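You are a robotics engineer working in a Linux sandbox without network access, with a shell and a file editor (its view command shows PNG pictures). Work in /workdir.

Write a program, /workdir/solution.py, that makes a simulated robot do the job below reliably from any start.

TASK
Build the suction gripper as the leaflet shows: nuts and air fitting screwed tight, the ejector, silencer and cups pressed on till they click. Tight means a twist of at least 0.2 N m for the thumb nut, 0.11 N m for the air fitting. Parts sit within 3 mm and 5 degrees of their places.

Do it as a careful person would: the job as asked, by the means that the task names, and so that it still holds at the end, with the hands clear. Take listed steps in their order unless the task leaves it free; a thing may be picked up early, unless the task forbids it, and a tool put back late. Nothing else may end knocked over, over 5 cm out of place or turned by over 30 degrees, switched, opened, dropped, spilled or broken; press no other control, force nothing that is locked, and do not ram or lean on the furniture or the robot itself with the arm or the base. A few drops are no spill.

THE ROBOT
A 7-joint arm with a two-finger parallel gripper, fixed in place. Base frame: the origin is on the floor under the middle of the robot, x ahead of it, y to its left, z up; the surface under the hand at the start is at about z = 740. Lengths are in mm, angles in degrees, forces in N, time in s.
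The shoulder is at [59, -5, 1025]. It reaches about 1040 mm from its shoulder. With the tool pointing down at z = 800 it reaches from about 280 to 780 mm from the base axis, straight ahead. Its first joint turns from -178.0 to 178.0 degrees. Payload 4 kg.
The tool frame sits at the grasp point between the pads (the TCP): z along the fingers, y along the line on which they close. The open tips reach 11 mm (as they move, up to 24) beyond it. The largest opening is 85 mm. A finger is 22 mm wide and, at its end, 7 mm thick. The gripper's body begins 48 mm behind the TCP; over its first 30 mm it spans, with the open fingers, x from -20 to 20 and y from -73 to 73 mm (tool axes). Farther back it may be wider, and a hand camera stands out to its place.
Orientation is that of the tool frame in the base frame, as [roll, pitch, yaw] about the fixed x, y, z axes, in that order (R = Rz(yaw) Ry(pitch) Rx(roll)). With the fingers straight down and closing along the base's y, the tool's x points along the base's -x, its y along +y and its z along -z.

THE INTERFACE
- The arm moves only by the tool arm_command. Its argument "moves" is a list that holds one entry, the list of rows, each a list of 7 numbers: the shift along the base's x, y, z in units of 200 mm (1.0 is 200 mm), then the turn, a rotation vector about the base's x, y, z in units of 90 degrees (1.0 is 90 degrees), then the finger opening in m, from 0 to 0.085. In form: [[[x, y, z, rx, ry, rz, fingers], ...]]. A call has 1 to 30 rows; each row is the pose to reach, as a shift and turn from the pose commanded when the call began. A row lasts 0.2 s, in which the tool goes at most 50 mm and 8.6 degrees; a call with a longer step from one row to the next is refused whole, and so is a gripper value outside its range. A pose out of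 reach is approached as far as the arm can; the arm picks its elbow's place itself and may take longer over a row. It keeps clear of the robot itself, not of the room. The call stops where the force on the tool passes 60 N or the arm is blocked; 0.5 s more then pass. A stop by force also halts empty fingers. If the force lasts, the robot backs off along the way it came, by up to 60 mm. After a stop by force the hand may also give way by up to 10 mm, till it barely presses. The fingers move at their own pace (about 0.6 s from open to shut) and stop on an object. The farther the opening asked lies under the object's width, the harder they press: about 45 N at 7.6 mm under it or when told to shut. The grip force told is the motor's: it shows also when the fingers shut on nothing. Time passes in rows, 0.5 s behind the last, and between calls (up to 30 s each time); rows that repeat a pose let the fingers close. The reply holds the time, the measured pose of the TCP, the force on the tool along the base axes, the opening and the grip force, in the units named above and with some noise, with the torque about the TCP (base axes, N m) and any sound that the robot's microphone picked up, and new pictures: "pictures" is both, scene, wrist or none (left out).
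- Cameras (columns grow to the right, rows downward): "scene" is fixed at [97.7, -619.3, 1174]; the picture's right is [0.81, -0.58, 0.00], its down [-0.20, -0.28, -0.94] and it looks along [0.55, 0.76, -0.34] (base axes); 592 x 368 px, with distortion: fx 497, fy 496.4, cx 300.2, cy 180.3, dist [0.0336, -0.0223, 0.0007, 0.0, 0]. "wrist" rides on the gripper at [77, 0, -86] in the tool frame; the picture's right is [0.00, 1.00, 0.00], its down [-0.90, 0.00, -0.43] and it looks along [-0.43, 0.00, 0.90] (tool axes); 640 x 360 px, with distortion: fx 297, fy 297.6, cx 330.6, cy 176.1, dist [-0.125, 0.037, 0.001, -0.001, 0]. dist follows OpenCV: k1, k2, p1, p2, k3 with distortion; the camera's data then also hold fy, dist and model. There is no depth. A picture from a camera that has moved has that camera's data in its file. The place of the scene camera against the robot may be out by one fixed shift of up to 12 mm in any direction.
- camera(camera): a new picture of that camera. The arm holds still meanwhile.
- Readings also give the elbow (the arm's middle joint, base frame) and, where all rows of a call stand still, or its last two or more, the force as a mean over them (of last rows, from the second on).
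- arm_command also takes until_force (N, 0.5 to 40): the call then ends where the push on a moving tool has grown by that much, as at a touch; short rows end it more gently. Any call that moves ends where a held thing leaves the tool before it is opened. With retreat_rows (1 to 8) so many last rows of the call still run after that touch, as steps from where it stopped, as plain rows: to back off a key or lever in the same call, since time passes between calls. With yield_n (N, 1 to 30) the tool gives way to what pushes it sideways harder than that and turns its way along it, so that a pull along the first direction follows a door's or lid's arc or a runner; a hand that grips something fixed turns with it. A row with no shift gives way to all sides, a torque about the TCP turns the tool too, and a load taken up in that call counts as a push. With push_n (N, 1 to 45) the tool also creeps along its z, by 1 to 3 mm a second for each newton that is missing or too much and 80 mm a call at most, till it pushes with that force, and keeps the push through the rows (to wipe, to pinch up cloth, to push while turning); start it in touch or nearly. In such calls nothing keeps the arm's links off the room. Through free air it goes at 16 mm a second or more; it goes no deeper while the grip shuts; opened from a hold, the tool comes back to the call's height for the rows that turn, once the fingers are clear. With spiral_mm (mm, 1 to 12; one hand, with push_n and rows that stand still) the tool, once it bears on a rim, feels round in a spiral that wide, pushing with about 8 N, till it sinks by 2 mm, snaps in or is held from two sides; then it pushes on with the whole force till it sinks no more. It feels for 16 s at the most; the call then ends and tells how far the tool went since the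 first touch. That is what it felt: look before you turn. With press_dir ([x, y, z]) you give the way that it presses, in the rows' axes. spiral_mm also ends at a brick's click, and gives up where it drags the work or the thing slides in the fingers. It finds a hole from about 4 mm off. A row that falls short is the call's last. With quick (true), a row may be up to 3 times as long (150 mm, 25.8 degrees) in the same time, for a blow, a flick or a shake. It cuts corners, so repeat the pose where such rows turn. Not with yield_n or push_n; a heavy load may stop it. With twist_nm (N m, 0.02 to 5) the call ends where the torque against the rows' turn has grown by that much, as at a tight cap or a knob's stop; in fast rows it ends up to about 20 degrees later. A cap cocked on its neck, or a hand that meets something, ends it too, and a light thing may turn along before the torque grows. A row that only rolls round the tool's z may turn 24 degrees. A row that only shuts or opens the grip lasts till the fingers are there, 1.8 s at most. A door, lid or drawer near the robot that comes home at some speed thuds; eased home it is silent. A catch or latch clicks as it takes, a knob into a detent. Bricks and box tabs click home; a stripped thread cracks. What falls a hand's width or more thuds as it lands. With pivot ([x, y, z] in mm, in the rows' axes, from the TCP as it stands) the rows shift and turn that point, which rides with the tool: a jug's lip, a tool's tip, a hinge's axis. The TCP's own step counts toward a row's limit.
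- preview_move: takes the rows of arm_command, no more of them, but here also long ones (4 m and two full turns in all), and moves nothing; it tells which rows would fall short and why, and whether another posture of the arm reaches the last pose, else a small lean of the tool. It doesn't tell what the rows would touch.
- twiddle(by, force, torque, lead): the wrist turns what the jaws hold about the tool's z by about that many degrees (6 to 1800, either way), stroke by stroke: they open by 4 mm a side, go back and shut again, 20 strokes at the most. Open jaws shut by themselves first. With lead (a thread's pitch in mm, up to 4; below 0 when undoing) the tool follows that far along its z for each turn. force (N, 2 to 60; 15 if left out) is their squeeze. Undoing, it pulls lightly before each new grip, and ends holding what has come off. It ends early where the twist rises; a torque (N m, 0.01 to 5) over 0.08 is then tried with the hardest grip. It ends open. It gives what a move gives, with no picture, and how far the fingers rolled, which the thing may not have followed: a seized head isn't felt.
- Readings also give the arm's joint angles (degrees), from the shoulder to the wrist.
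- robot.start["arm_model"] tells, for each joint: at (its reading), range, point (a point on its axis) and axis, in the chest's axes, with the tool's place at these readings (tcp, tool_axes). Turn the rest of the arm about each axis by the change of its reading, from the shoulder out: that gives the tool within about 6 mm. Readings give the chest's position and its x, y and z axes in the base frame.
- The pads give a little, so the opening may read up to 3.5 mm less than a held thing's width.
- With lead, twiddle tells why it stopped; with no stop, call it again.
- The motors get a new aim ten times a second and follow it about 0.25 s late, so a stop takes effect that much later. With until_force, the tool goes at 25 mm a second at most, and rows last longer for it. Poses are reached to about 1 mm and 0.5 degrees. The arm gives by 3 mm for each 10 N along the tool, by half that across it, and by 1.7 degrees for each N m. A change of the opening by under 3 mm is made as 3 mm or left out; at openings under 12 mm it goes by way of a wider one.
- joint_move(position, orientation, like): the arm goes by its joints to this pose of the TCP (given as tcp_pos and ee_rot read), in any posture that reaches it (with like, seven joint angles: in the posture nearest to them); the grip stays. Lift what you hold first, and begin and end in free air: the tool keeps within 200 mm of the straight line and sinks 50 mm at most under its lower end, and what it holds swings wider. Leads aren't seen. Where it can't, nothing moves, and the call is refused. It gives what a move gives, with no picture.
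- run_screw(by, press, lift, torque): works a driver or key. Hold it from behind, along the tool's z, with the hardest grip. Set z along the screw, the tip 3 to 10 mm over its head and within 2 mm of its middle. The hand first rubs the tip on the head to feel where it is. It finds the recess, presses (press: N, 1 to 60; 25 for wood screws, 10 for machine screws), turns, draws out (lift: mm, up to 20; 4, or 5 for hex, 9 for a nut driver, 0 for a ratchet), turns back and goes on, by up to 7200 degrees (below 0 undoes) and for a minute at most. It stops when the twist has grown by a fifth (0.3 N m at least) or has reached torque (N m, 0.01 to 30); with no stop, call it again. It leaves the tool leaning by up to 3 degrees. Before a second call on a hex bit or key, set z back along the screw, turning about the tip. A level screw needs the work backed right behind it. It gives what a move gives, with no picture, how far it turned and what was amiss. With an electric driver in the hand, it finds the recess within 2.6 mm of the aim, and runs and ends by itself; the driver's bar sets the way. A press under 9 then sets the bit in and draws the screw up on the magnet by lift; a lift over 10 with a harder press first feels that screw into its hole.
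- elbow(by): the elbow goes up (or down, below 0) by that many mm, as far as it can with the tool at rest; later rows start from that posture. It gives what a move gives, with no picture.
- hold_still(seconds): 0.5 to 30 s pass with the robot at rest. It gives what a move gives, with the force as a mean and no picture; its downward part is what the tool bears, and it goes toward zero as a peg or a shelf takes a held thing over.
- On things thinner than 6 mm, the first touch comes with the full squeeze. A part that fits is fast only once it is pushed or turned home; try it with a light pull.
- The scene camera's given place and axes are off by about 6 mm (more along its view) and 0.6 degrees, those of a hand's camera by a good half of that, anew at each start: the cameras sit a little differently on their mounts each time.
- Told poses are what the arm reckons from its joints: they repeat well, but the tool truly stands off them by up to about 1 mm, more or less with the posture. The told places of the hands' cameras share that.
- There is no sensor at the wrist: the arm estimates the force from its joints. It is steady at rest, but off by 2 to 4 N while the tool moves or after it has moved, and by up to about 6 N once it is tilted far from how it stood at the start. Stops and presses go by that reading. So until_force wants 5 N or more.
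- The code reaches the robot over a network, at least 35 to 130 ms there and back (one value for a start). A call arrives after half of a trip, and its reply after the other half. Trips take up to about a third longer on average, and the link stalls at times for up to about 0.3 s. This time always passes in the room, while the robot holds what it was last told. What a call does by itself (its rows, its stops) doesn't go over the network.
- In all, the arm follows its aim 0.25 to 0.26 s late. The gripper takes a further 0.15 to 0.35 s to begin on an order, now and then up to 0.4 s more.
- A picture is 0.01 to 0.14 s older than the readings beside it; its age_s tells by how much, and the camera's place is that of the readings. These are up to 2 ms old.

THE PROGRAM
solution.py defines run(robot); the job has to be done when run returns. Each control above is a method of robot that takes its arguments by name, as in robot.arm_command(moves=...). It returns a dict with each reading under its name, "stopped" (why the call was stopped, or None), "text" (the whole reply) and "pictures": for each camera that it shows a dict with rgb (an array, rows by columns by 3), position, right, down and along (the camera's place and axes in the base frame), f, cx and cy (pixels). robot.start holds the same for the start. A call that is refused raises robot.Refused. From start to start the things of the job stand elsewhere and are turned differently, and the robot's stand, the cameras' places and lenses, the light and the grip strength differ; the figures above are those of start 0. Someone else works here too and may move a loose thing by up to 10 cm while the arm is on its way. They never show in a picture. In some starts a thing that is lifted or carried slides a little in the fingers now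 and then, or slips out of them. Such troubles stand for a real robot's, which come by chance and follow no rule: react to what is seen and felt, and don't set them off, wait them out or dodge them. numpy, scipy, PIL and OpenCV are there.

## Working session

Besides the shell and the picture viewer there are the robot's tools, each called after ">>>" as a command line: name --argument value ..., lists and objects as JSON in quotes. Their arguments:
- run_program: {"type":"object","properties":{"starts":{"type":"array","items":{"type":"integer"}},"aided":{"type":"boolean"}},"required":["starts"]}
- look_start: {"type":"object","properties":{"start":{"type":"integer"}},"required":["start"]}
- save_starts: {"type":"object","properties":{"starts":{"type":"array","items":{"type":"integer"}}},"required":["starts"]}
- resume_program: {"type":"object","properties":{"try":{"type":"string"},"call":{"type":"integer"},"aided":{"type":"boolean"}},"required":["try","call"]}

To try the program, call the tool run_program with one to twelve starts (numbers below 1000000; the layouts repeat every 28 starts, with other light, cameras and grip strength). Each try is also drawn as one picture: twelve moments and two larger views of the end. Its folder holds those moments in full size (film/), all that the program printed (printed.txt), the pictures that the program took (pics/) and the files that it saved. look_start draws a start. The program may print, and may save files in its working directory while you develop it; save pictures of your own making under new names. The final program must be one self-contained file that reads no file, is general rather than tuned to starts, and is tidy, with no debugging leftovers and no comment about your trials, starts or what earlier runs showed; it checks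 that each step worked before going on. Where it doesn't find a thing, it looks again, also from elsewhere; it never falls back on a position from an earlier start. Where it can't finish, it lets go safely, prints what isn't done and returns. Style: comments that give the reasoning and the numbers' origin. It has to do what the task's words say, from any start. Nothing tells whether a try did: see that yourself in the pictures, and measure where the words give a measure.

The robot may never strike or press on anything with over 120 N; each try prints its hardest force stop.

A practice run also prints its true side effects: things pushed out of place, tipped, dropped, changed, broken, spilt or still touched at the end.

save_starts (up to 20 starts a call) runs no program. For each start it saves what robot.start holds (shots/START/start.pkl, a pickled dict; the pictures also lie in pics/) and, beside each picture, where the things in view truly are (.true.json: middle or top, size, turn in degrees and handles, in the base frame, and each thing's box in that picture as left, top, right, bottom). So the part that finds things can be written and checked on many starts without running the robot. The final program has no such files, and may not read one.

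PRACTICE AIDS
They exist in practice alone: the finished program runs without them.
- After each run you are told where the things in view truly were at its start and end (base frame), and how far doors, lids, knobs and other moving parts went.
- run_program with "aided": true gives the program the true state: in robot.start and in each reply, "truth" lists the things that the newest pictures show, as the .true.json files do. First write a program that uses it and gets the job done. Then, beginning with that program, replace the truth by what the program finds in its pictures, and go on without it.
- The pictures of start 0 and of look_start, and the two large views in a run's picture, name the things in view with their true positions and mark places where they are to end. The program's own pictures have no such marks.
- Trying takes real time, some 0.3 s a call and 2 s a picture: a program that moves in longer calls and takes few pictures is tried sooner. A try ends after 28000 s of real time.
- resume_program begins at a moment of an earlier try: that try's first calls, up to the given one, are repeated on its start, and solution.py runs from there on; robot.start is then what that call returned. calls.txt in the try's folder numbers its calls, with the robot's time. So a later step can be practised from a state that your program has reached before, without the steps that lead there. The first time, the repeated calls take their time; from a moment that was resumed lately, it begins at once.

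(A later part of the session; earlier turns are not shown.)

View /workdir/tmp/a.png

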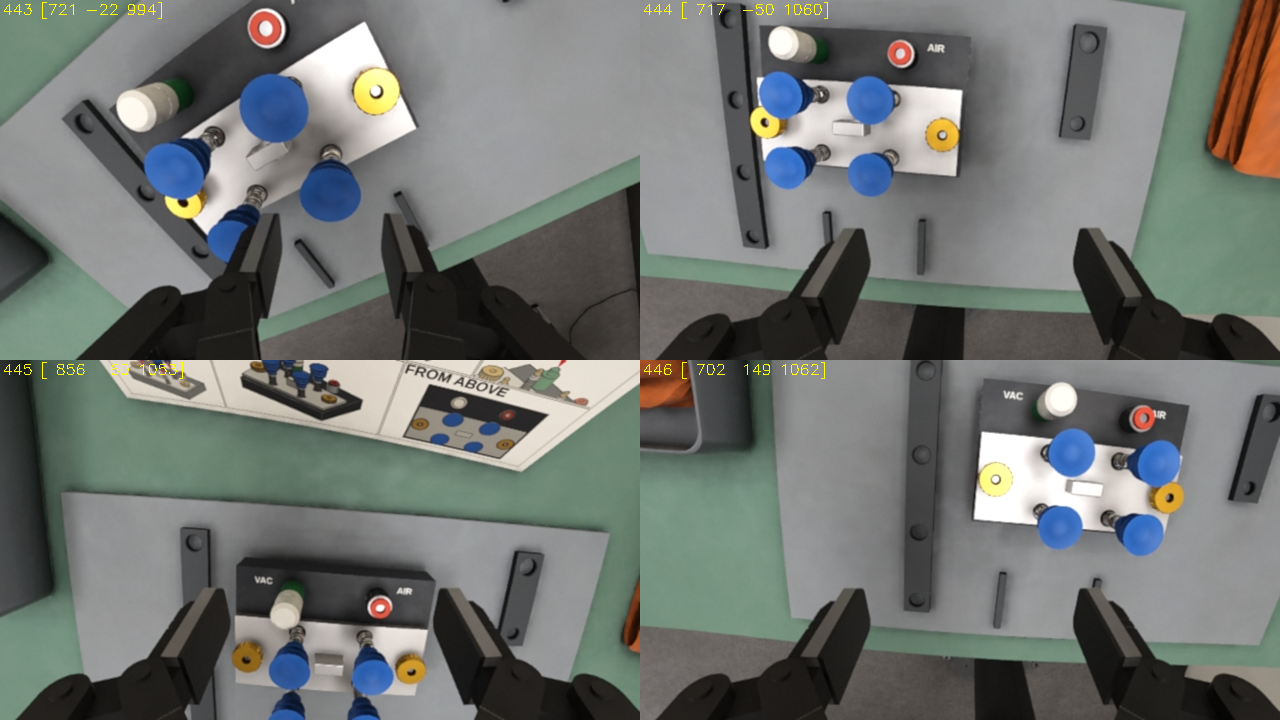

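>>> run_program --starts '[484,485,486,487,488,489,490,491,492,493,494,495]'

```text
start 484: the program ran to its end; ended at 1513 s after 404 calls; force stops 0; side effects: none; picture: runs/036_start484/film.png
truly, at the start (base frame, mm): gripper manifold middle [600.0, 152.0, 778.0], turned 1.0 degrees; bronze filter middle [481.0, 315.0, 757.0], turned 97.0 degrees; cup stem middle [385.0, 390.0, 769.0], turned -6.0 degrees; bronze filter middle [661.0, 294.0, 757.0], turned 54.0 degrees; cup stem middle [540.0, 416.0, 779.0], turned 91.0 degrees; bronze filter middle [441.0, 535.0, 747.0], turned -115.0 degrees; cup stem middle [712.0, 295.0, 779.0], turned -83.0 degrees; bronze filter middle [705.0, 394.0, 757.0], turned -36.0 degrees; cup stem middle [558.0, 465.0, 779.0], turned -72.0 degrees; clamp plate middle [444.0, 190.0, 770.0], turned -91.0 degrees; thumb nut middle [662.0, 490.0, 757.0], turned -43.0 degrees; thumb nut middle [594.0, 292.0, 757.0], turned -29.0 degrees; air fitting middle [609.0, 39.0, 761.0], turned 3.0 degrees; ejector cartridge middle [706.0, -17.0, 761.0], turned 73.0 degrees; silencer middle [545.0, 275.0, 761.0], turned 100.0 degrees; suction cup middle [613.0, -99.0, 765.0], turned -138.0 degrees
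truly, at the end (base frame, mm): gripper manifold middle [602.0, 153.0, 778.0], turned 1.0 degrees; cup stem middle [570.0, 157.0, 807.0], turned -7.0 degrees; cup stem middle [634.0, 158.0, 807.0], turned 91.0 degrees; cup stem middle [634.0, 106.0, 807.0], turned -83.0 degrees; cup stem middle [570.0, 105.0, 807.0], turned -72.0 degrees; clamp plate middle [602.0, 131.0, 804.0], turned -180.0 degrees; thumb nut middle [680.0, 132.0, 805.0], turned -50.0 degrees; thumb nut middle [524.0, 131.0, 805.0], turned -50.0 degrees; air fitting middle [641.0, 195.0, 796.0], turned 168.0 degrees; ejector cartridge middle [561.0, 194.0, 794.0], turned 139.0 degrees; silencer middle [561.0, 194.0, 827.0], turned 128.0 degrees; suction cup middle [570.0, 105.0, 842.0], turned -107.0 degrees; suction cup middle [634.0, 106.0, 842.0], turned -29.0 degrees; suction cup middle [570.0, 157.0, 842.0], turned 74.0 degrees; suction cup middle [634.0, 158.0, 842.0], turned 0.0 degrees; suction gripper kit board middle [559.0, 187.0, 749.0], turned -91.0 degrees
The suction gripper is built.

start 485: the program ran to its end; ended at 1527 s after 404 calls; force stops 0; side effects: none; picture: runs/036_start485/film.png
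truly, at the start (base frame, mm): gripper manifold middle [604.0, 130.0, 778.0], turned -90.0 degrees; bronze filter middle [652.0, 450.0, 747.0], turned -82.0 degrees; cup stem middle [716.0, 197.0, 779.0], turned -121.0 degrees; bronze filter middle [698.0, 426.0, 757.0], turned -21.0 degrees; cup stem middle [517.0, 494.0, 749.0], turned 36.0 degrees; bronze filter middle [645.0, 343.0, 757.0], turned 176.0 degrees; cup stem middle [599.0, 465.0, 766.0], turned 3.0 degrees; bronze filter middle [434.0, 392.0, 757.0], turned 72.0 degrees; cup stem middle [710.0, 299.0, 779.0], turned -66.0 degrees; clamp plate middle [399.0, 106.0, 767.0], turned -88.0 degrees; thumb nut middle [512.0, 122.0, 757.0], turned -75.0 degrees; thumb nut middle [516.0, 367.0, 757.0], turned -105.0 degrees; air fitting middle [413.0, -80.0, 761.0], turned -152.0 degrees; ejector cartridge middle [691.0, -144.0, 761.0], turned -34.0 degrees; silencer middle [470.0, -131.0, 762.0], turned -29.0 degrees; suction cup middle [641.0, -136.0, 765.0], turned 26.0 degrees
truly, at the end (base frame, mm): gripper manifold middle [605.0, 131.0, 778.0], turned -90.0 degrees; cup stem middle [610.0, 163.0, 807.0], turned -121.0 degrees; cup stem middle [558.0, 99.0, 807.0], turned -25.0 degrees; cup stem middle [558.0, 162.0, 807.0], turned 49.0 degrees; clamp plate middle [584.0, 130.0, 804.0], turned -90.0 degrees; thumb nut middle [584.0, 53.0, 805.0], turned -97.0 degrees; thumb nut middle [584.0, 209.0, 805.0], turned -125.0 degrees; air fitting middle [647.0, 91.0, 796.0], turned 173.0 degrees; ejector cartridge middle [647.0, 171.0, 793.0], turned 155.0 degrees; silencer middle [647.0, 171.0, 827.0], turned 177.0 degrees; suction cup middle [610.0, 99.0, 842.0], turned 56.0 degrees; suction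 cup middle [558.0, 99.0, 842.0], turned -155.0 degrees; suction cup middle [558.0, 162.0, 842.0], turned 29.0 degrees; suction cup middle [610.0, 163.0, 842.0], turned -173.0 degrees; suction gripper kit board middle [558.0, 130.0, 749.0], turned -90.0 degrees; suction gripper leaflet middle [874.0, 54.0, 873.0], turned -89.0 degrees
The suction gripper is built.

start 486: the program ran to its end; ended at 1439 s after 359 calls; force stops 0; side effects: none; picture: runs/036_start486/film.png
truly, at the start (base frame, mm): gripper manifold middle [604.0, 80.0, 778.0], turned -90.0 degrees; bronze filter middle [409.0, 202.0, 757.0], turned 36.0 degrees; cup stem middle [454.0, 378.0, 779.0], turned 115.0 degrees; bronze filter middle [682.0, 327.0, 757.0], turned -30.0 degrees; cup stem middle [381.0, 325.0, 769.0], turned 85.0 degrees; bronze filter middle [594.0, 363.0, 757.0], turned 88.0 degrees; bronze filter middle [402.0, 362.0, 757.0], turned 167.0 degrees; cup stem middle [475.0, 303.0, 779.0], turned -149.0 degrees; clamp plate middle [443.0, 80.0, 770.0], turned -90.0 degrees; thumb nut middle [507.0, 362.0, 757.0], turned -123.0 degrees; thumb nut middle [711.0, 150.0, 757.0], turned -124.0 degrees; air fitting middle [682.0, -170.0, 761.0], turned 28.0 degrees; ejector cartridge middle [766.0, -74.0, 751.0], turned 177.0 degrees; silencer middle [714.0, -117.0, 761.0], turned 123.0 degrees; suction cup middle [478.0, -138.0, 765.0], turned 178.0 degrees; suction cup middle [497.0, -204.0, 765.0], turned -54.0 degrees
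truly, at the end (base frame, mm): gripper manifold middle [605.0, 80.0, 778.0], turned -91.0 degrees; cup stem middle [609.0, 48.0, 807.0], turned 114.0 degrees; cup stem middle [610.0, 113.0, 807.0], turned 84.0 degrees; cup stem middle [557.0, 49.0, 807.0], turned -120.0 degrees; cup stem middle [558.0, 113.0, 807.0], turned -150.0 degrees; clamp plate middle [583.0, 81.0, 804.0], turned -91.0 degrees; thumb nut middle [585.0, 159.0, 805.0], turned -146.0 degrees; thumb nut middle [583.0, 3.0, 805.0], turned -148.0 degrees; air fitting middle [646.0, 40.0, 796.0], turned -11.0 degrees; ejector cartridge middle [647.0, 120.0, 794.0], turned -63.0 degrees; silencer middle [647.0, 120.0, 827.0], turned -164.0 degrees; suction cup middle [558.0, 113.0, 842.0], turned -92.0 degrees; suction cup middle [609.0, 48.0, 842.0], turned -39.0 degrees; suction cup middle [610.0, 113.0, 842.0], turned -31.0 degrees; suction cup middle [557.0, 49.0, 842.0], turned -59.0 degrees; suction gripper kit board middle [558.0, 80.0, 749.0], turned -90.0 degrees
The suction gripper is built.

start 487: the program ran to its end; ended at 1524 s after 396 calls; force stops 0; side effects: none; picture: runs/036_start487/film.png
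truly, at the start (base frame, mm): gripper manifold middle [654.0, -20.0, 778.0], turned -90.0 degrees; bronze filter middle [701.0, 203.0, 757.0], turned 117.0 degrees; cup stem middle [529.0, 105.0, 779.0], turned -19.0 degrees; bronze filter middle [713.0, 299.0, 747.0], turned -18.0 degrees; cup stem middle [760.0, 253.0, 779.0], turned -77.0 degrees; bronze filter middle [607.0, 307.0, 747.0], turned -141.0 degrees; cup stem middle [452.0, 87.0, 779.0], turned 57.0 degrees; bronze filter middle [696.0, 256.0, 757.0], turned 165.0 degrees; cup stem middle [426.0, 165.0, 769.0], turned 110.0 degrees; clamp plate middle [465.0, -40.0, 770.0], turned 95.0 degrees; thumb nut middle [636.0, 223.0, 757.0], turned -2.0 degrees; thumb nut middle [503.0, 234.0, 757.0], turned 160.0 degrees; air fitting middle [660.0, -302.0, 761.0], turned 86.0 degrees; ejector cartridge middle [455.0, -273.0, 761.0], turned 133.0 degrees; silencer middle [586.0, -177.0, 761.0], turned -165.0 degrees; suction cup middle [485.0, -201.0, 765.0], turned -47.0 degrees
truly, at the end (base frame, mm): gripper manifold middle [654.0, -20.0, 778.0], turned -91.0 degrees; cup stem middle [660.0, 12.0, 807.0], turned -20.0 degrees; cup stem middle [607.0, -51.0, 807.0], turned -77.0 degrees; cup stem middle [608.0, 13.0, 807.0], turned 56.0 degrees; cup stem middle [659.0, -52.0, 807.0], turned 109.0 degrees; clamp plate middle [633.0, -19.0, 804.0], turned 89.0 degrees; thumb nut middle [635.0, 59.0, 805.0], turned -25.0 degrees; thumb nut middle [632.0, -97.0, 805.0], turned 137.0 degrees; air fitting middle [696.0, -60.0, 796.0], turned -20.0 degrees; ejector cartridge middle [697.0, 20.0, 793.0], turned 169.0 degrees; silencer middle [697.0, 20.0, 827.0], turned -8.0 degrees; suction cup middle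 [659.0, -52.0, 842.0], turned -17.0 degrees; suction cup middle [660.0, 12.0, 842.0], turned 164.0 degrees; suction cup middle [608.0, 13.0, 842.0], turned 80.0 degrees; suction cup middle [607.0, -51.0, 842.0], turned -171.0 degrees; suction gripper kit board middle [608.0, -20.0, 749.0], turned -90.0 degrees
The suction gripper is built.

start 488: the program ran to its end; ended at 1602 s after 429 calls; force stops 0; side effects: none; picture: runs/036_start488/film.png
truly, at the start (base frame, mm): gripper manifold middle [554.0, 130.0, 778.0], turned -90.0 degrees; bronze filter middle [660.0, 388.0, 757.0], turned 175.0 degrees; cup stem middle [530.0, 4.0, 779.0], turned 148.0 degrees; bronze filter middle [563.0, 453.0, 748.0], turned -180.0 degrees; cup stem middle [346.0, 409.0, 779.0], turned -10.0 degrees; bronze filter middle [420.0, 452.0, 747.0], turned -48.0 degrees; cup stem middle [497.0, 494.0, 749.0], turned 22.0 degrees; bronze filter middle [328.0, 307.0, 748.0], turned -90.0 degrees; cup stem middle [472.0, 335.0, 779.0], turned -6.0 degrees; clamp plate middle [393.0, 130.0, 770.0], turned -90.0 degrees; thumb nut middle [569.0, 363.0, 757.0], turned 104.0 degrees; thumb nut middle [662.0, 307.0, 757.0], turned 159.0 degrees; air fitting middle [466.0, 125.0, 761.0], turned 51.0 degrees; ejector cartridge middle [663.0, 133.0, 761.0], turned 138.0 degrees; silencer middle [310.0, -9.0, 752.0], turned -150.0 degrees; suction cup middle [384.0, -62.0, 765.0], turned -52.0 degrees
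truly, at the end (base frame, mm): gripper manifold middle [555.0, 130.0, 778.0], turned -91.0 degrees; cup stem middle [508.0, 163.0, 807.0], turned 161.0 degrees; cup stem middle [559.0, 98.0, 807.0], turned -11.0 degrees; cup stem middle [507.0, 99.0, 807.0], turned 23.0 degrees; cup stem middle [560.0, 162.0, 807.0], turned -7.0 degrees; clamp plate middle [533.0, 131.0, 804.0], turned -91.0 degrees; thumb nut middle [535.0, 208.0, 805.0], turned 86.0 degrees; thumb nut middle [533.0, 52.0, 805.0], turned 136.0 degrees; air fitting middle [596.0, 89.0, 796.0], turned -36.0 degrees; ejector cartridge middle [597.0, 169.0, 794.0], turned 170.0 degrees; silencer middle [597.0, 169.0, 827.0], turned -87.0 degrees; suction cup middle [507.0, 99.0, 842.0], turned 38.0 degrees; suction cup middle [508.0, 163.0, 842.0], turned -175.0 degrees; suction cup middle [559.0, 98.0, 842.0], turned 127.0 degrees; suction cup middle [560.0, 162.0, 842.0], turned -176.0 degrees; suction gripper kit board middle [508.0, 130.0, 749.0], turned -90.0 degrees
The suction gripper is built.

start 489: the program ran to its end; ended at 1446 s after 377 calls; force stops 0; side effects: none; picture: runs/036_start489/film.png
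truly, at the start (base frame, mm): gripper manifold middle [626.0, 86.0, 778.0], turned 100.0 degrees; bronze filter middle [621.0, 321.0, 757.0], turned 53.0 degrees; cup stem middle [521.0, 105.0, 779.0], turned -16.0 degrees; bronze filter middle [505.0, 167.0, 757.0], turned -141.0 degrees; cup stem middle [701.0, 348.0, 779.0], turned 127.0 degrees; bronze filter middle [513.0, 64.0, 757.0], turned 90.0 degrees; cup stem middle [575.0, 301.0, 779.0], turned 53.0 degrees; bronze filter middle [625.0, 363.0, 757.0], turned -56.0 degrees; cup stem middle [378.0, 77.0, 769.0], turned -11.0 degrees; clamp plate middle [443.0, 80.0, 770.0], turned -90.0 degrees; thumb nut middle [418.0, 376.0, 757.0], turned 16.0 degrees; thumb nut middle [386.0, 200.0, 752.0], turned 175.0 degrees; air fitting middle [371.0, -10.0, 751.0], turned 126.0 degrees; ejector cartridge middle [423.0, -82.0, 761.0], turned -43.0 degrees; silencer middle [659.0, -207.0, 761.0], turned -68.0 degrees; suction cup middle [530.0, -77.0, 765.0], turned 150.0 degrees
truly, at the end (base frame, mm): gripper manifold middle [628.0, 86.0, 778.0], turned 100.0 degrees; cup stem middle [629.0, 54.0, 807.0], turned -26.0 degrees; cup stem middle [669.0, 125.0, 807.0], turned 121.0 degrees; cup stem middle [618.0, 116.0, 807.0], turned 53.0 degrees; cup stem middle [680.0, 63.0, 807.0], turned -11.0 degrees; clamp plate middle [649.0, 89.0, 804.0], turned -80.0 degrees; thumb nut middle [662.0, 13.0, 805.0], turned -5.0 degrees; thumb nut middle [635.0, 166.0, 805.0], turned 128.0 degrees; air fitting middle [580.0, 118.0, 796.0], turned -143.0 degrees; ejector cartridge middle [594.0, 39.0, 794.0], turned 11.0 degrees; silencer middle [594.0, 39.0, 827.0], turned -173.0 degrees; suction cup middle [669.0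, 125.0, 842.0], turned -135.0 degrees; suction cup middle [680.0, 63.0, 842.0], turned 101.0 degrees; suction cup middle [629.0, 54.0, 842.0], turned -75.0 degrees; suction cup middle [618.0, 116.0, 842.0], turned 139.0 degrees; suction gripper kit board middle [558.0, 80.0, 749.0], turned -90.0 degrees
The suction gripper is built.

start 490: the program ran to its end; ended at 1616 s after 432 calls; force stops 0; side effects: none; picture: runs/036_start490/film.png
truly, at the start (base frame, mm): gripper manifold middle [604.0, 180.0, 778.0], turned -90.0 degrees; bronze filter middle [590.0, 452.0, 757.0], turned -23.0 degrees; cup stem middle [522.0, 304.0, 779.0], turned -158.0 degrees; bronze filter middle [689.0, 405.0, 757.0], turned -170.0 degrees; cup stem middle [477.0, 554.0, 749.0], turned -165.0 degrees; bronze filter middle [525.0, 449.0, 757.0], turned -60.0 degrees; cup stem middle [563.0, 396.0, 779.0], turned -11.0 degrees; bronze filter middle [398.0, 374.0, 757.0], turned 32.0 degrees; cup stem middle [531.0, 549.0, 749.0], turned 175.0 degrees; clamp plate middle [420.0, 200.0, 770.0], turned 85.0 degrees; thumb nut middle [698.0, 270.0, 757.0], turned -38.0 degrees; thumb nut middle [653.0, 451.0, 757.0], turned -165.0 degrees; air fitting middle [432.0, -20.0, 761.0], turned 4.0 degrees; ejector cartridge middle [449.0, 52.0, 761.0], turned 11.0 degrees; silencer middle [838.0, -69.0, 752.0], turned 169.0 degrees; suction cup middle [719.0, 223.0, 765.0], turned 91.0 degrees
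truly, at the end (base frame, mm): gripper manifold middle [604.0, 180.0, 778.0], turned -90.0 degrees; cup stem middle [609.0, 149.0, 807.0], turned -158.0 degrees; cup stem middle [557.0, 213.0, 807.0], turned 175.0 degrees; cup stem middle [609.0, 213.0, 807.0], turned -11.0 degrees; cup stem middle [557.0, 149.0, 807.0], turned -95.0 degrees; clamp plate middle [583.0, 180.0, 804.0], turned 90.0 degrees; thumb nut middle [584.0, 259.0, 805.0], turned -61.0 degrees; thumb nut middle [583.0, 103.0, 805.0], turned 173.0 degrees; air fitting middle [646.0, 140.0, 796.0], turned 142.0 degrees; ejector cartridge middle [646.0, 220.0, 793.0], turned 12.0 degrees; silencer middle [646.0, 220.0, 827.0], turned -48.0 degrees; suction cup middle [557.0, 149.0, 842.0], turned 105.0 degrees; suction cup middle [557.0, 213.0, 842.0], turned -168.0 degrees; suction cup middle [609.0, 149.0, 842.0], turned 98.0 degrees; suction cup middle [609.0, 213.0, 842.0], turned 54.0 degrees; suction gripper kit board middle [558.0, 180.0, 749.0], turned -90.0 degrees
The suction gripper is built.

start 491: the program ran to its end; ended at 1729 s after 487 calls; force stops 0; side effects: none; picture: runs/036_start491/film.png
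truly, at the start (base frame, mm): gripper manifold middle [719.0, 99.0, 778.0], turned 171.0 degrees; bronze filter middle [727.0, 234.0, 757.0], turned 176.0 degrees; cup stem middle [498.0, 303.0, 779.0], turned 70.0 degrees; bronze filter middle [795.0, 209.0, 757.0], turned -54.0 degrees; cup stem middle [538.0, 252.0, 779.0], turned 52.0 degrees; bronze filter middle [689.0, 223.0, 757.0], turned 116.0 degrees; cup stem middle [795.0, 419.0, 779.0], turned 31.0 degrees; bronze filter middle [451.0, 365.0, 748.0], turned 63.0 degrees; cup stem middle [506.0, 434.0, 779.0], turned 152.0 degrees; clamp plate middle [543.0, 130.0, 770.0], turned -90.0 degrees; thumb nut middle [710.0, 392.0, 757.0], turned 38.0 degrees; thumb nut middle [569.0, 413.0, 757.0], turned -124.0 degrees; air fitting middle [611.0, -17.0, 761.0], turned -59.0 degrees; ejector cartridge middle [472.0, -11.0, 754.0], turned -138.0 degrees; silencer middle [637.0, -91.0, 762.0], turned 176.0 degrees; suction cup middle [879.0, -163.0, 755.0], turned -176.0 degrees
truly, at the end (base frame, mm): gripper manifold middle [677.0, 114.0, 778.0], turned 146.0 degrees; cup stem middle [647.0, 128.0, 807.0], turned 44.0 degrees; cup stem middle [700.0, 92.0, 807.0], turned 26.0 degrees; cup stem middle [676.0, 171.0, 807.0], turned -5.0 degrees; cup stem middle [729.0, 135.0, 807.0], turned 127.0 degrees; clamp plate middle [688.0, 132.0, 804.0], turned 146.0 degrees; thumb nut middle [623.0, 174.0, 805.0], turned 12.0 degrees; thumb nut middle [753.0, 88.0, 805.0], turned -146.0 degrees; air fitting middle [620.0, 101.0, 796.0], turned -158.0 degrees; ejector cartridge middle [687.0, 57.0, 793.0], turned -132.0 degrees; silencer middle [687.0, 57.0, 827.0], turned 85.0 degrees; suction cup middle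 [676.0, 171.0, 842.0], turned 141.0 degrees; suction cup middle [700.0, 92.0, 842.0], turned 13.0 degrees; suction cup middle [647.0, 128.0, 842.0], turned -72.0 degrees; suction cup middle [729.0, 135.0, 842.0], turned -14.0 degrees; suction gripper kit board middle [658.0, 130.0, 749.0], turned -90.0 degrees
Mishap: stopped in row 6: the held thing left the tool; the commanded pose is now the measured one
The suction gripper is built.

start 492: the program ran to its end; ended at 1500 s after 390 calls; force stops 0; side effects: none; picture: runs/036_start492/film.png
truly, at the start (base frame, mm): gripper manifold middle [743.0, 20.0, 778.0], turned -91.0 degrees; bronze filter middle [750.0, 147.0, 757.0], turned 173.0 degrees; cup stem middle [587.0, 358.0, 769.0], turned -12.0 degrees; bronze filter middle [652.0, 227.0, 757.0], turned 153.0 degrees; cup stem middle [807.0, 167.0, 779.0], turned -168.0 degrees; bronze filter middle [581.0, 148.0, 757.0], turned -177.0 degrees; cup stem middle [769.0, 289.0, 779.0], turned -38.0 degrees; bronze filter middle [622.0, 314.0, 757.0], turned 88.0 degrees; cup stem middle [539.0, 353.0, 769.0], turned 91.0 degrees; clamp plate middle [526.0, 29.0, 770.0], turned -78.0 degrees; thumb nut middle [732.0, 233.0, 757.0], turned -74.0 degrees; thumb nut middle [486.0, 323.0, 753.0], turned -149.0 degrees; air fitting middle [643.0, -136.0, 761.0], turned 11.0 degrees; ejector cartridge middle [797.0, -266.0, 761.0], turned 2.0 degrees; silencer middle [813.0, -191.0, 761.0], turned 162.0 degrees; suction cup middle [573.0, -103.0, 765.0], turned -174.0 degrees
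truly, at the end (base frame, mm): gripper manifold middle [709.0, 14.0, 778.0], turned -92.0 degrees; cup stem middle [714.0, 46.0, 807.0], turned -12.0 degrees; cup stem middle [660.0, -16.0, 807.0], turned -169.0 degrees; cup stem middle [662.0, 47.0, 807.0], turned -36.0 degrees; clamp plate middle [687.0, 15.0, 804.0], turned 88.0 degrees; thumb nut middle [690.0, 93.0, 805.0], turned -98.0 degrees; thumb nut middle [685.0, -63.0, 805.0], turned 114.0 degrees; air fitting middle [749.0, -27.0, 796.0], turned 175.0 degrees; ejector cartridge middle [752.0, 53.0, 793.0], turned -167.0 degrees; silencer middle [752.0, 53.0, 827.0], turned 169.0 degrees; suction cup middle [714.0, 46.0, 842.0], turned -54.0 degrees; suction cup middle [662.0, 47.0, 842.0], turned -132.0 degrees; suction cup middle [660.0, -16.0, 842.0], turned -140.0 degrees; suction cup middle [712.0, -18.0, 842.0], turned 127.0 degrees; suction gripper kit board middle [658.0, 30.0, 749.0], turned -90.0 degrees
The suction gripper is built.

start 493: the program ran to its end; ended at 1550 s after 405 calls; force stops 0; side effects: none; picture: runs/036_start493/film.png
truly, at the start (base frame, mm): gripper manifold middle [554.0, 180.0, 778.0], turned -90.0 degrees; bronze filter middle [327.0, 416.0, 747.0], turned -169.0 degrees; cup stem middle [672.0, 359.0, 779.0], turned -121.0 degrees; bronze filter middle [632.0, 300.0, 757.0], turned 172.0 degrees; cup stem middle [328.0, 332.0, 769.0], turned -6.0 degrees; bronze filter middle [687.0, 422.0, 748.0], turned 90.0 degrees; cup stem middle [477.0, 476.0, 779.0], turned 49.0 degrees; bronze filter middle [397.0, 488.0, 757.0], turned 129.0 degrees; cup stem middle [541.0, 305.0, 779.0], turned 147.0 degrees; clamp plate middle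 [375.0, 126.0, 770.0], turned 90.0 degrees; thumb nut middle [461.0, 146.0, 757.0], turned 169.0 degrees; thumb nut middle [394.0, 281.0, 757.0], turned -122.0 degrees; air fitting middle [353.0, -36.0, 761.0], turned -14.0 degrees; ejector cartridge middle [698.0, 212.0, 751.0], turned -151.0 degrees; silencer middle [711.0, -40.0, 751.0], turned 74.0 degrees; suction cup middle [452.0, 205.0, 765.0], turned -9.0 degrees
truly, at the end (base frame, mm): gripper manifold middle [555.0, 180.0, 778.0], turned -90.0 degrees; cup stem middle [507.0, 149.0, 807.0], turned -129.0 degrees; cup stem middle [508.0, 213.0, 807.0], turned -7.0 degrees; cup stem middle [559.0, 148.0, 807.0], turned 47.0 degrees; cup stem middle [560.0, 212.0, 807.0], turned 146.0 degrees; clamp plate middle [534.0, 180.0, 804.0], turned 89.0 degrees; thumb nut middle [533.0, 102.0, 805.0], turned -153.0 degrees; thumb nut middle [534.0, 258.0, 805.0], turned -147.0 degrees; air fitting middle [597.0, 140.0, 796.0], turned -28.0 degrees; ejector cartridge middle [597.0, 220.0, 793.0], turned -56.0 degrees; silencer middle [597.0, 220.0, 827.0], turned -24.0 degrees; suction cup middle [507.0, 149.0, 842.0], turned -24.0 degrees; suction cup middle [508.0, 213.0, 842.0], turned 80.0 degrees; suction cup middle [560.0, 212.0, 842.0], turned 120.0 degrees; suction cup middle [559.0, 148.0, 842.0], turned -17.0 degrees; suction gripper kit board middle [508.0, 180.0, 749.0], turned -90.0 degrees
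Mishap: stopped in row 4: the held thing left the tool; the commanded pose is now the measured one
The suction gripper is built.

start 494: the program ran to its end; ended at 1643 s after 465 calls; force stops 0; side effects: none; picture: runs/036_start494/film.png
truly, at the start (base frame, mm): gripper manifold middle [654.0, 30.0, 778.0], turned -90.0 degrees; bronze filter middle [689.0, 228.0, 757.0], turned -137.0 degrees; cup stem middle [459.0, 327.0, 779.0], turned -67.0 degrees; bronze filter middle [561.0, -8.0, 757.0], turned -180.0 degrees; cup stem middle [639.0, 261.0, 779.0], turned -178.0 degrees; bronze filter middle [428.0, 64.0, 747.0], turned 141.0 degrees; cup stem middle [747.0, 283.0, 779.0], turned -74.0 degrees; bronze filter middle [605.0, 302.0, 757.0], turned 39.0 degrees; cup stem middle [757.0, 19.0, 779.0], turned 87.0 degrees; clamp plate middle [493.0, 30.0, 770.0], turned -90.0 degrees; thumb nut middle [562.0, 350.0, 749.0], turned 92.0 degrees; thumb nut middle [506.0, 291.0, 757.0], turned -170.0 degrees; air fitting middle [575.0, -275.0, 761.0], turned 70.0 degrees; ejector cartridge middle [587.0, -221.0, 761.0], turned 66.0 degrees; silencer middle [649.0, -239.0, 761.0], turned -9.0 degrees; suction cup middle [513.0, -144.0, 765.0], turned 144.0 degrees
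truly, at the end (base frame, mm): gripper manifold middle [654.0, 30.0, 778.0], turned -91.0 degrees; cup stem middle [659.0, -2.0, 807.0], turned -68.0 degrees; cup stem middle [660.0, 62.0, 807.0], turned -179.0 degrees; cup stem middle [608.0, 63.0, 807.0], turned -75.0 degrees; cup stem middle [607.0, -1.0, 807.0], turned 114.0 degrees; clamp plate middle [633.0, 31.0, 804.0], turned -91.0 degrees; thumb nut middle [632.0, -47.0, 805.0], turned 54.0 degrees; thumb nut middle [635.0, 109.0, 805.0], turned 166.0 degrees; air fitting middle [696.0, -11.0, 796.0], turned -178.0 degrees; ejector cartridge middle [697.0, 69.0, 794.0], turned -1.0 degrees; silencer middle [698.0, 69.0, 827.0], turned -161.0 degrees; suction cup middle [660.0, 62.0, 842.0], turned -96.0 degrees; suction cup middle [607.0, -1.0, 842.0], turned -30.0 degrees; suction cup middle [608.0, 63.0, 842.0], turned -113.0 degrees; suction cup middle [659.0, -2.0, 842.0], turned -46.0 degrees; suction gripper kit board middle [608.0, 30.0, 749.0], turned -90.0 degrees
Mishap: the part does not find its seat
The suction gripper is built.

start 495: the program ran to its end; ended at 1473 s after 375 calls; force stops 0; side effects: none; picture: runs/036_start495/film.png
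truly, at the start (base frame, mm): gripper manifold middle [554.0, 130.0, 778.0], turned -90.0 degrees; bronze filter middle [663.0, 319.0, 757.0], turned -93.0 degrees; cup stem middle [582.0, 433.0, 779.0], turned -116.0 degrees; bronze filter middle [346.0, 436.0, 757.0], turned 6.0 degrees; cup stem middle [326.0, 215.0, 769.0], turned 18.0 degrees; bronze filter middle [355.0, 97.0, 757.0], turned -49.0 degrees; cup stem middle [387.0, 435.0, 779.0], turned -59.0 degrees; bronze filter middle [360.0, 31.0, 757.0], turned -92.0 degrees; cup stem middle [365.0, -54.0, 779.0], turned 14.0 degrees; clamp plate middle [426.0, 157.0, 770.0], turned -91.0 degrees; thumb nut middle [373.0, 347.0, 757.0], turned -17.0 degrees; thumb nut middle [333.0, 158.0, 749.0], turned -176.0 degrees; air fitting middle [665.0, 114.0, 761.0], turned -77.0 degrees; ejector cartridge middle [667.0, 63.0, 761.0], turned 118.0 degrees; silencer middle [649.0, -48.0, 761.0], turned 123.0 degrees; suction cup middle [657.0, 259.0, 765.0], turned -58.0 degrees
truly, at the end (base frame, mm): gripper manifold middle [554.0, 130.0, 778.0], turned -91.0 degrees; cup stem middle [506.0, 99.0, 807.0], turned -117.0 degrees; cup stem middle [558.0, 98.0, 807.0], turned 18.0 degrees; cup stem middle [559.0, 162.0, 807.0], turned -59.0 degrees; cup stem middle [507.0, 163.0, 807.0], turned 43.0 degrees; clamp plate middle [533.0, 130.0, 804.0], turned -91.0 degrees; thumb nut middle [534.0, 208.0, 805.0], turned -41.0 degrees; thumb nut middle [532.0, 52.0, 805.0], turned 162.0 degrees; air fitting middle [595.0, 89.0, 796.0], turned -56.0 degrees; ejector cartridge middle [597.0, 169.0, 794.0], turned 169.0 degrees; silencer middle [597.0, 169.0, 827.0], turned 168.0 degrees; suction cup middle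 [506.0, 99.0, 842.0], turned 167.0 degrees; suction cup middle [559.0, 162.0, 842.0], turned -45.0 degrees; suction cup middle [558.0, 98.0, 842.0], turned 176.0 degrees; suction cup middle [507.0, 163.0, 842.0], turned 153.0 degrees; suction gripper kit board middle [508.0, 130.0, 749.0], turned -90.0 degrees
The suction gripper is built.
```

```bash
cd /workdir; for d in runs/034_* runs/035_* runs/036_*; do cmp -s $d/solution.py solution.py || echo "differs $d"; grep -v "is built" $d/printed.txt | sed "s|^|$(basename $d): |" | cut -c1-150; done; echo; grep -l "is built" runs/03[456]_*/printed.txt | wc -l; echo slips; grep -h "left the tool" runs/03[456]_*/printed.txt | wc -l; grep -l "left the tool" runs/03[456]_*/printed.txt | wc -l; grep -n "open(\|truth\|pickle\|import " solution.py | head -20; md5sum solution.py
```

```text
034_start462: Mishap: the part does not click
034_start462: Mishap: the part does not click
034_start464: Mishap: the part does not find its seat
034_start464: Mishap: the part does not find its seat
034_start467: Mishap: stopped in row 6: the held thing left the tool; the commanded pose is now the measured one
034_start467: Mishap: stopped in row 7: the held thing left the tool; the commanded pose is now the measured one
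035_start472: Mishap: stopped in row 8: the held thing left the tool; the commanded pose is now the measured one
035_start472: Mishap: stopped in row 7: the held thing left the tool; the commanded pose is now the measured one
035_start474: Mishap: stopped in row 5: the held thing left the tool; the commanded pose is now the measured one
035_start474: Mishap: stopped in row 9: the held thing left the tool; the commanded pose is now the measured one
035_start474: Mishap: stopped in row 5: the held thing left the tool; the commanded pose is now the measured one
035_start476: Mishap: stopped in row 4: the held thing left the tool; the commanded pose is now the measured one
035_start483: Mishap: stopped in row 4: the held thing left the tool; the commanded pose is now the measured one
035_start483: Mishap: stopped in row 7: the held thing left the tool; the commanded pose is now the measured one
035_start483: Mishap: stopped in row 8: the held thing left the tool; the commanded pose is now the measured one
036_start491: Mishap: stopped in row 6: the held thing left the tool; the commanded pose is now the measured one
036_start493: Mishap: stopped in row 4: the held thing left the tool; the commanded pose is now the measured one
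036_start494: Mishap: the part does not find its seat

36
slips
13
7
12:from collections import defaultdict
13:from contextlib import suppress
14:from functools import cache
16:import cv2
17:import numpy as np
18:from scipy.spatial.transform import Rotation, Slerp
11ae490ab9574c13da329e116b37b54d  solution.py
```

View /workdir/runs/036_start491/film.png

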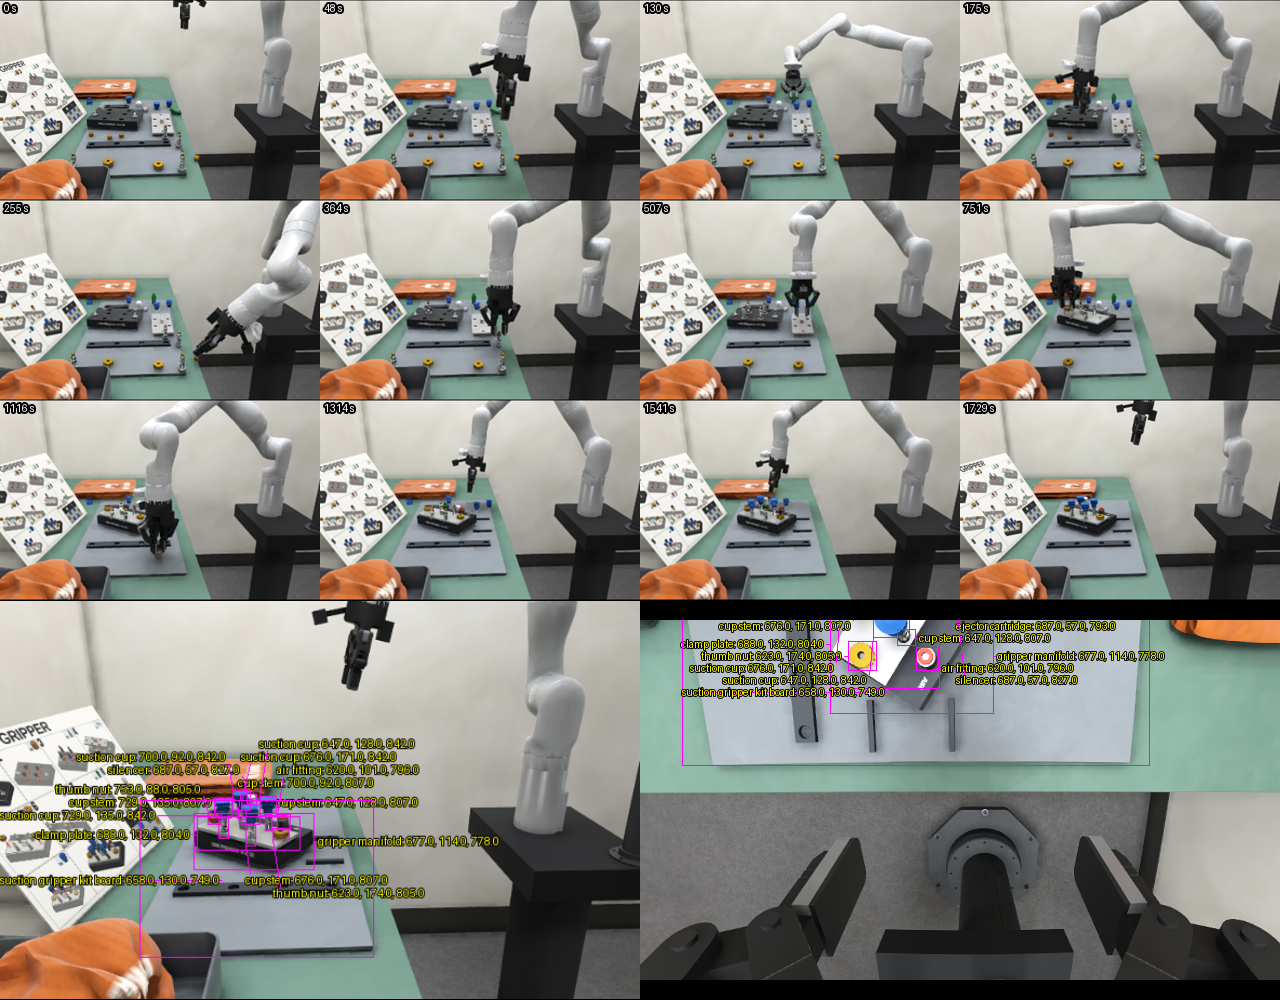

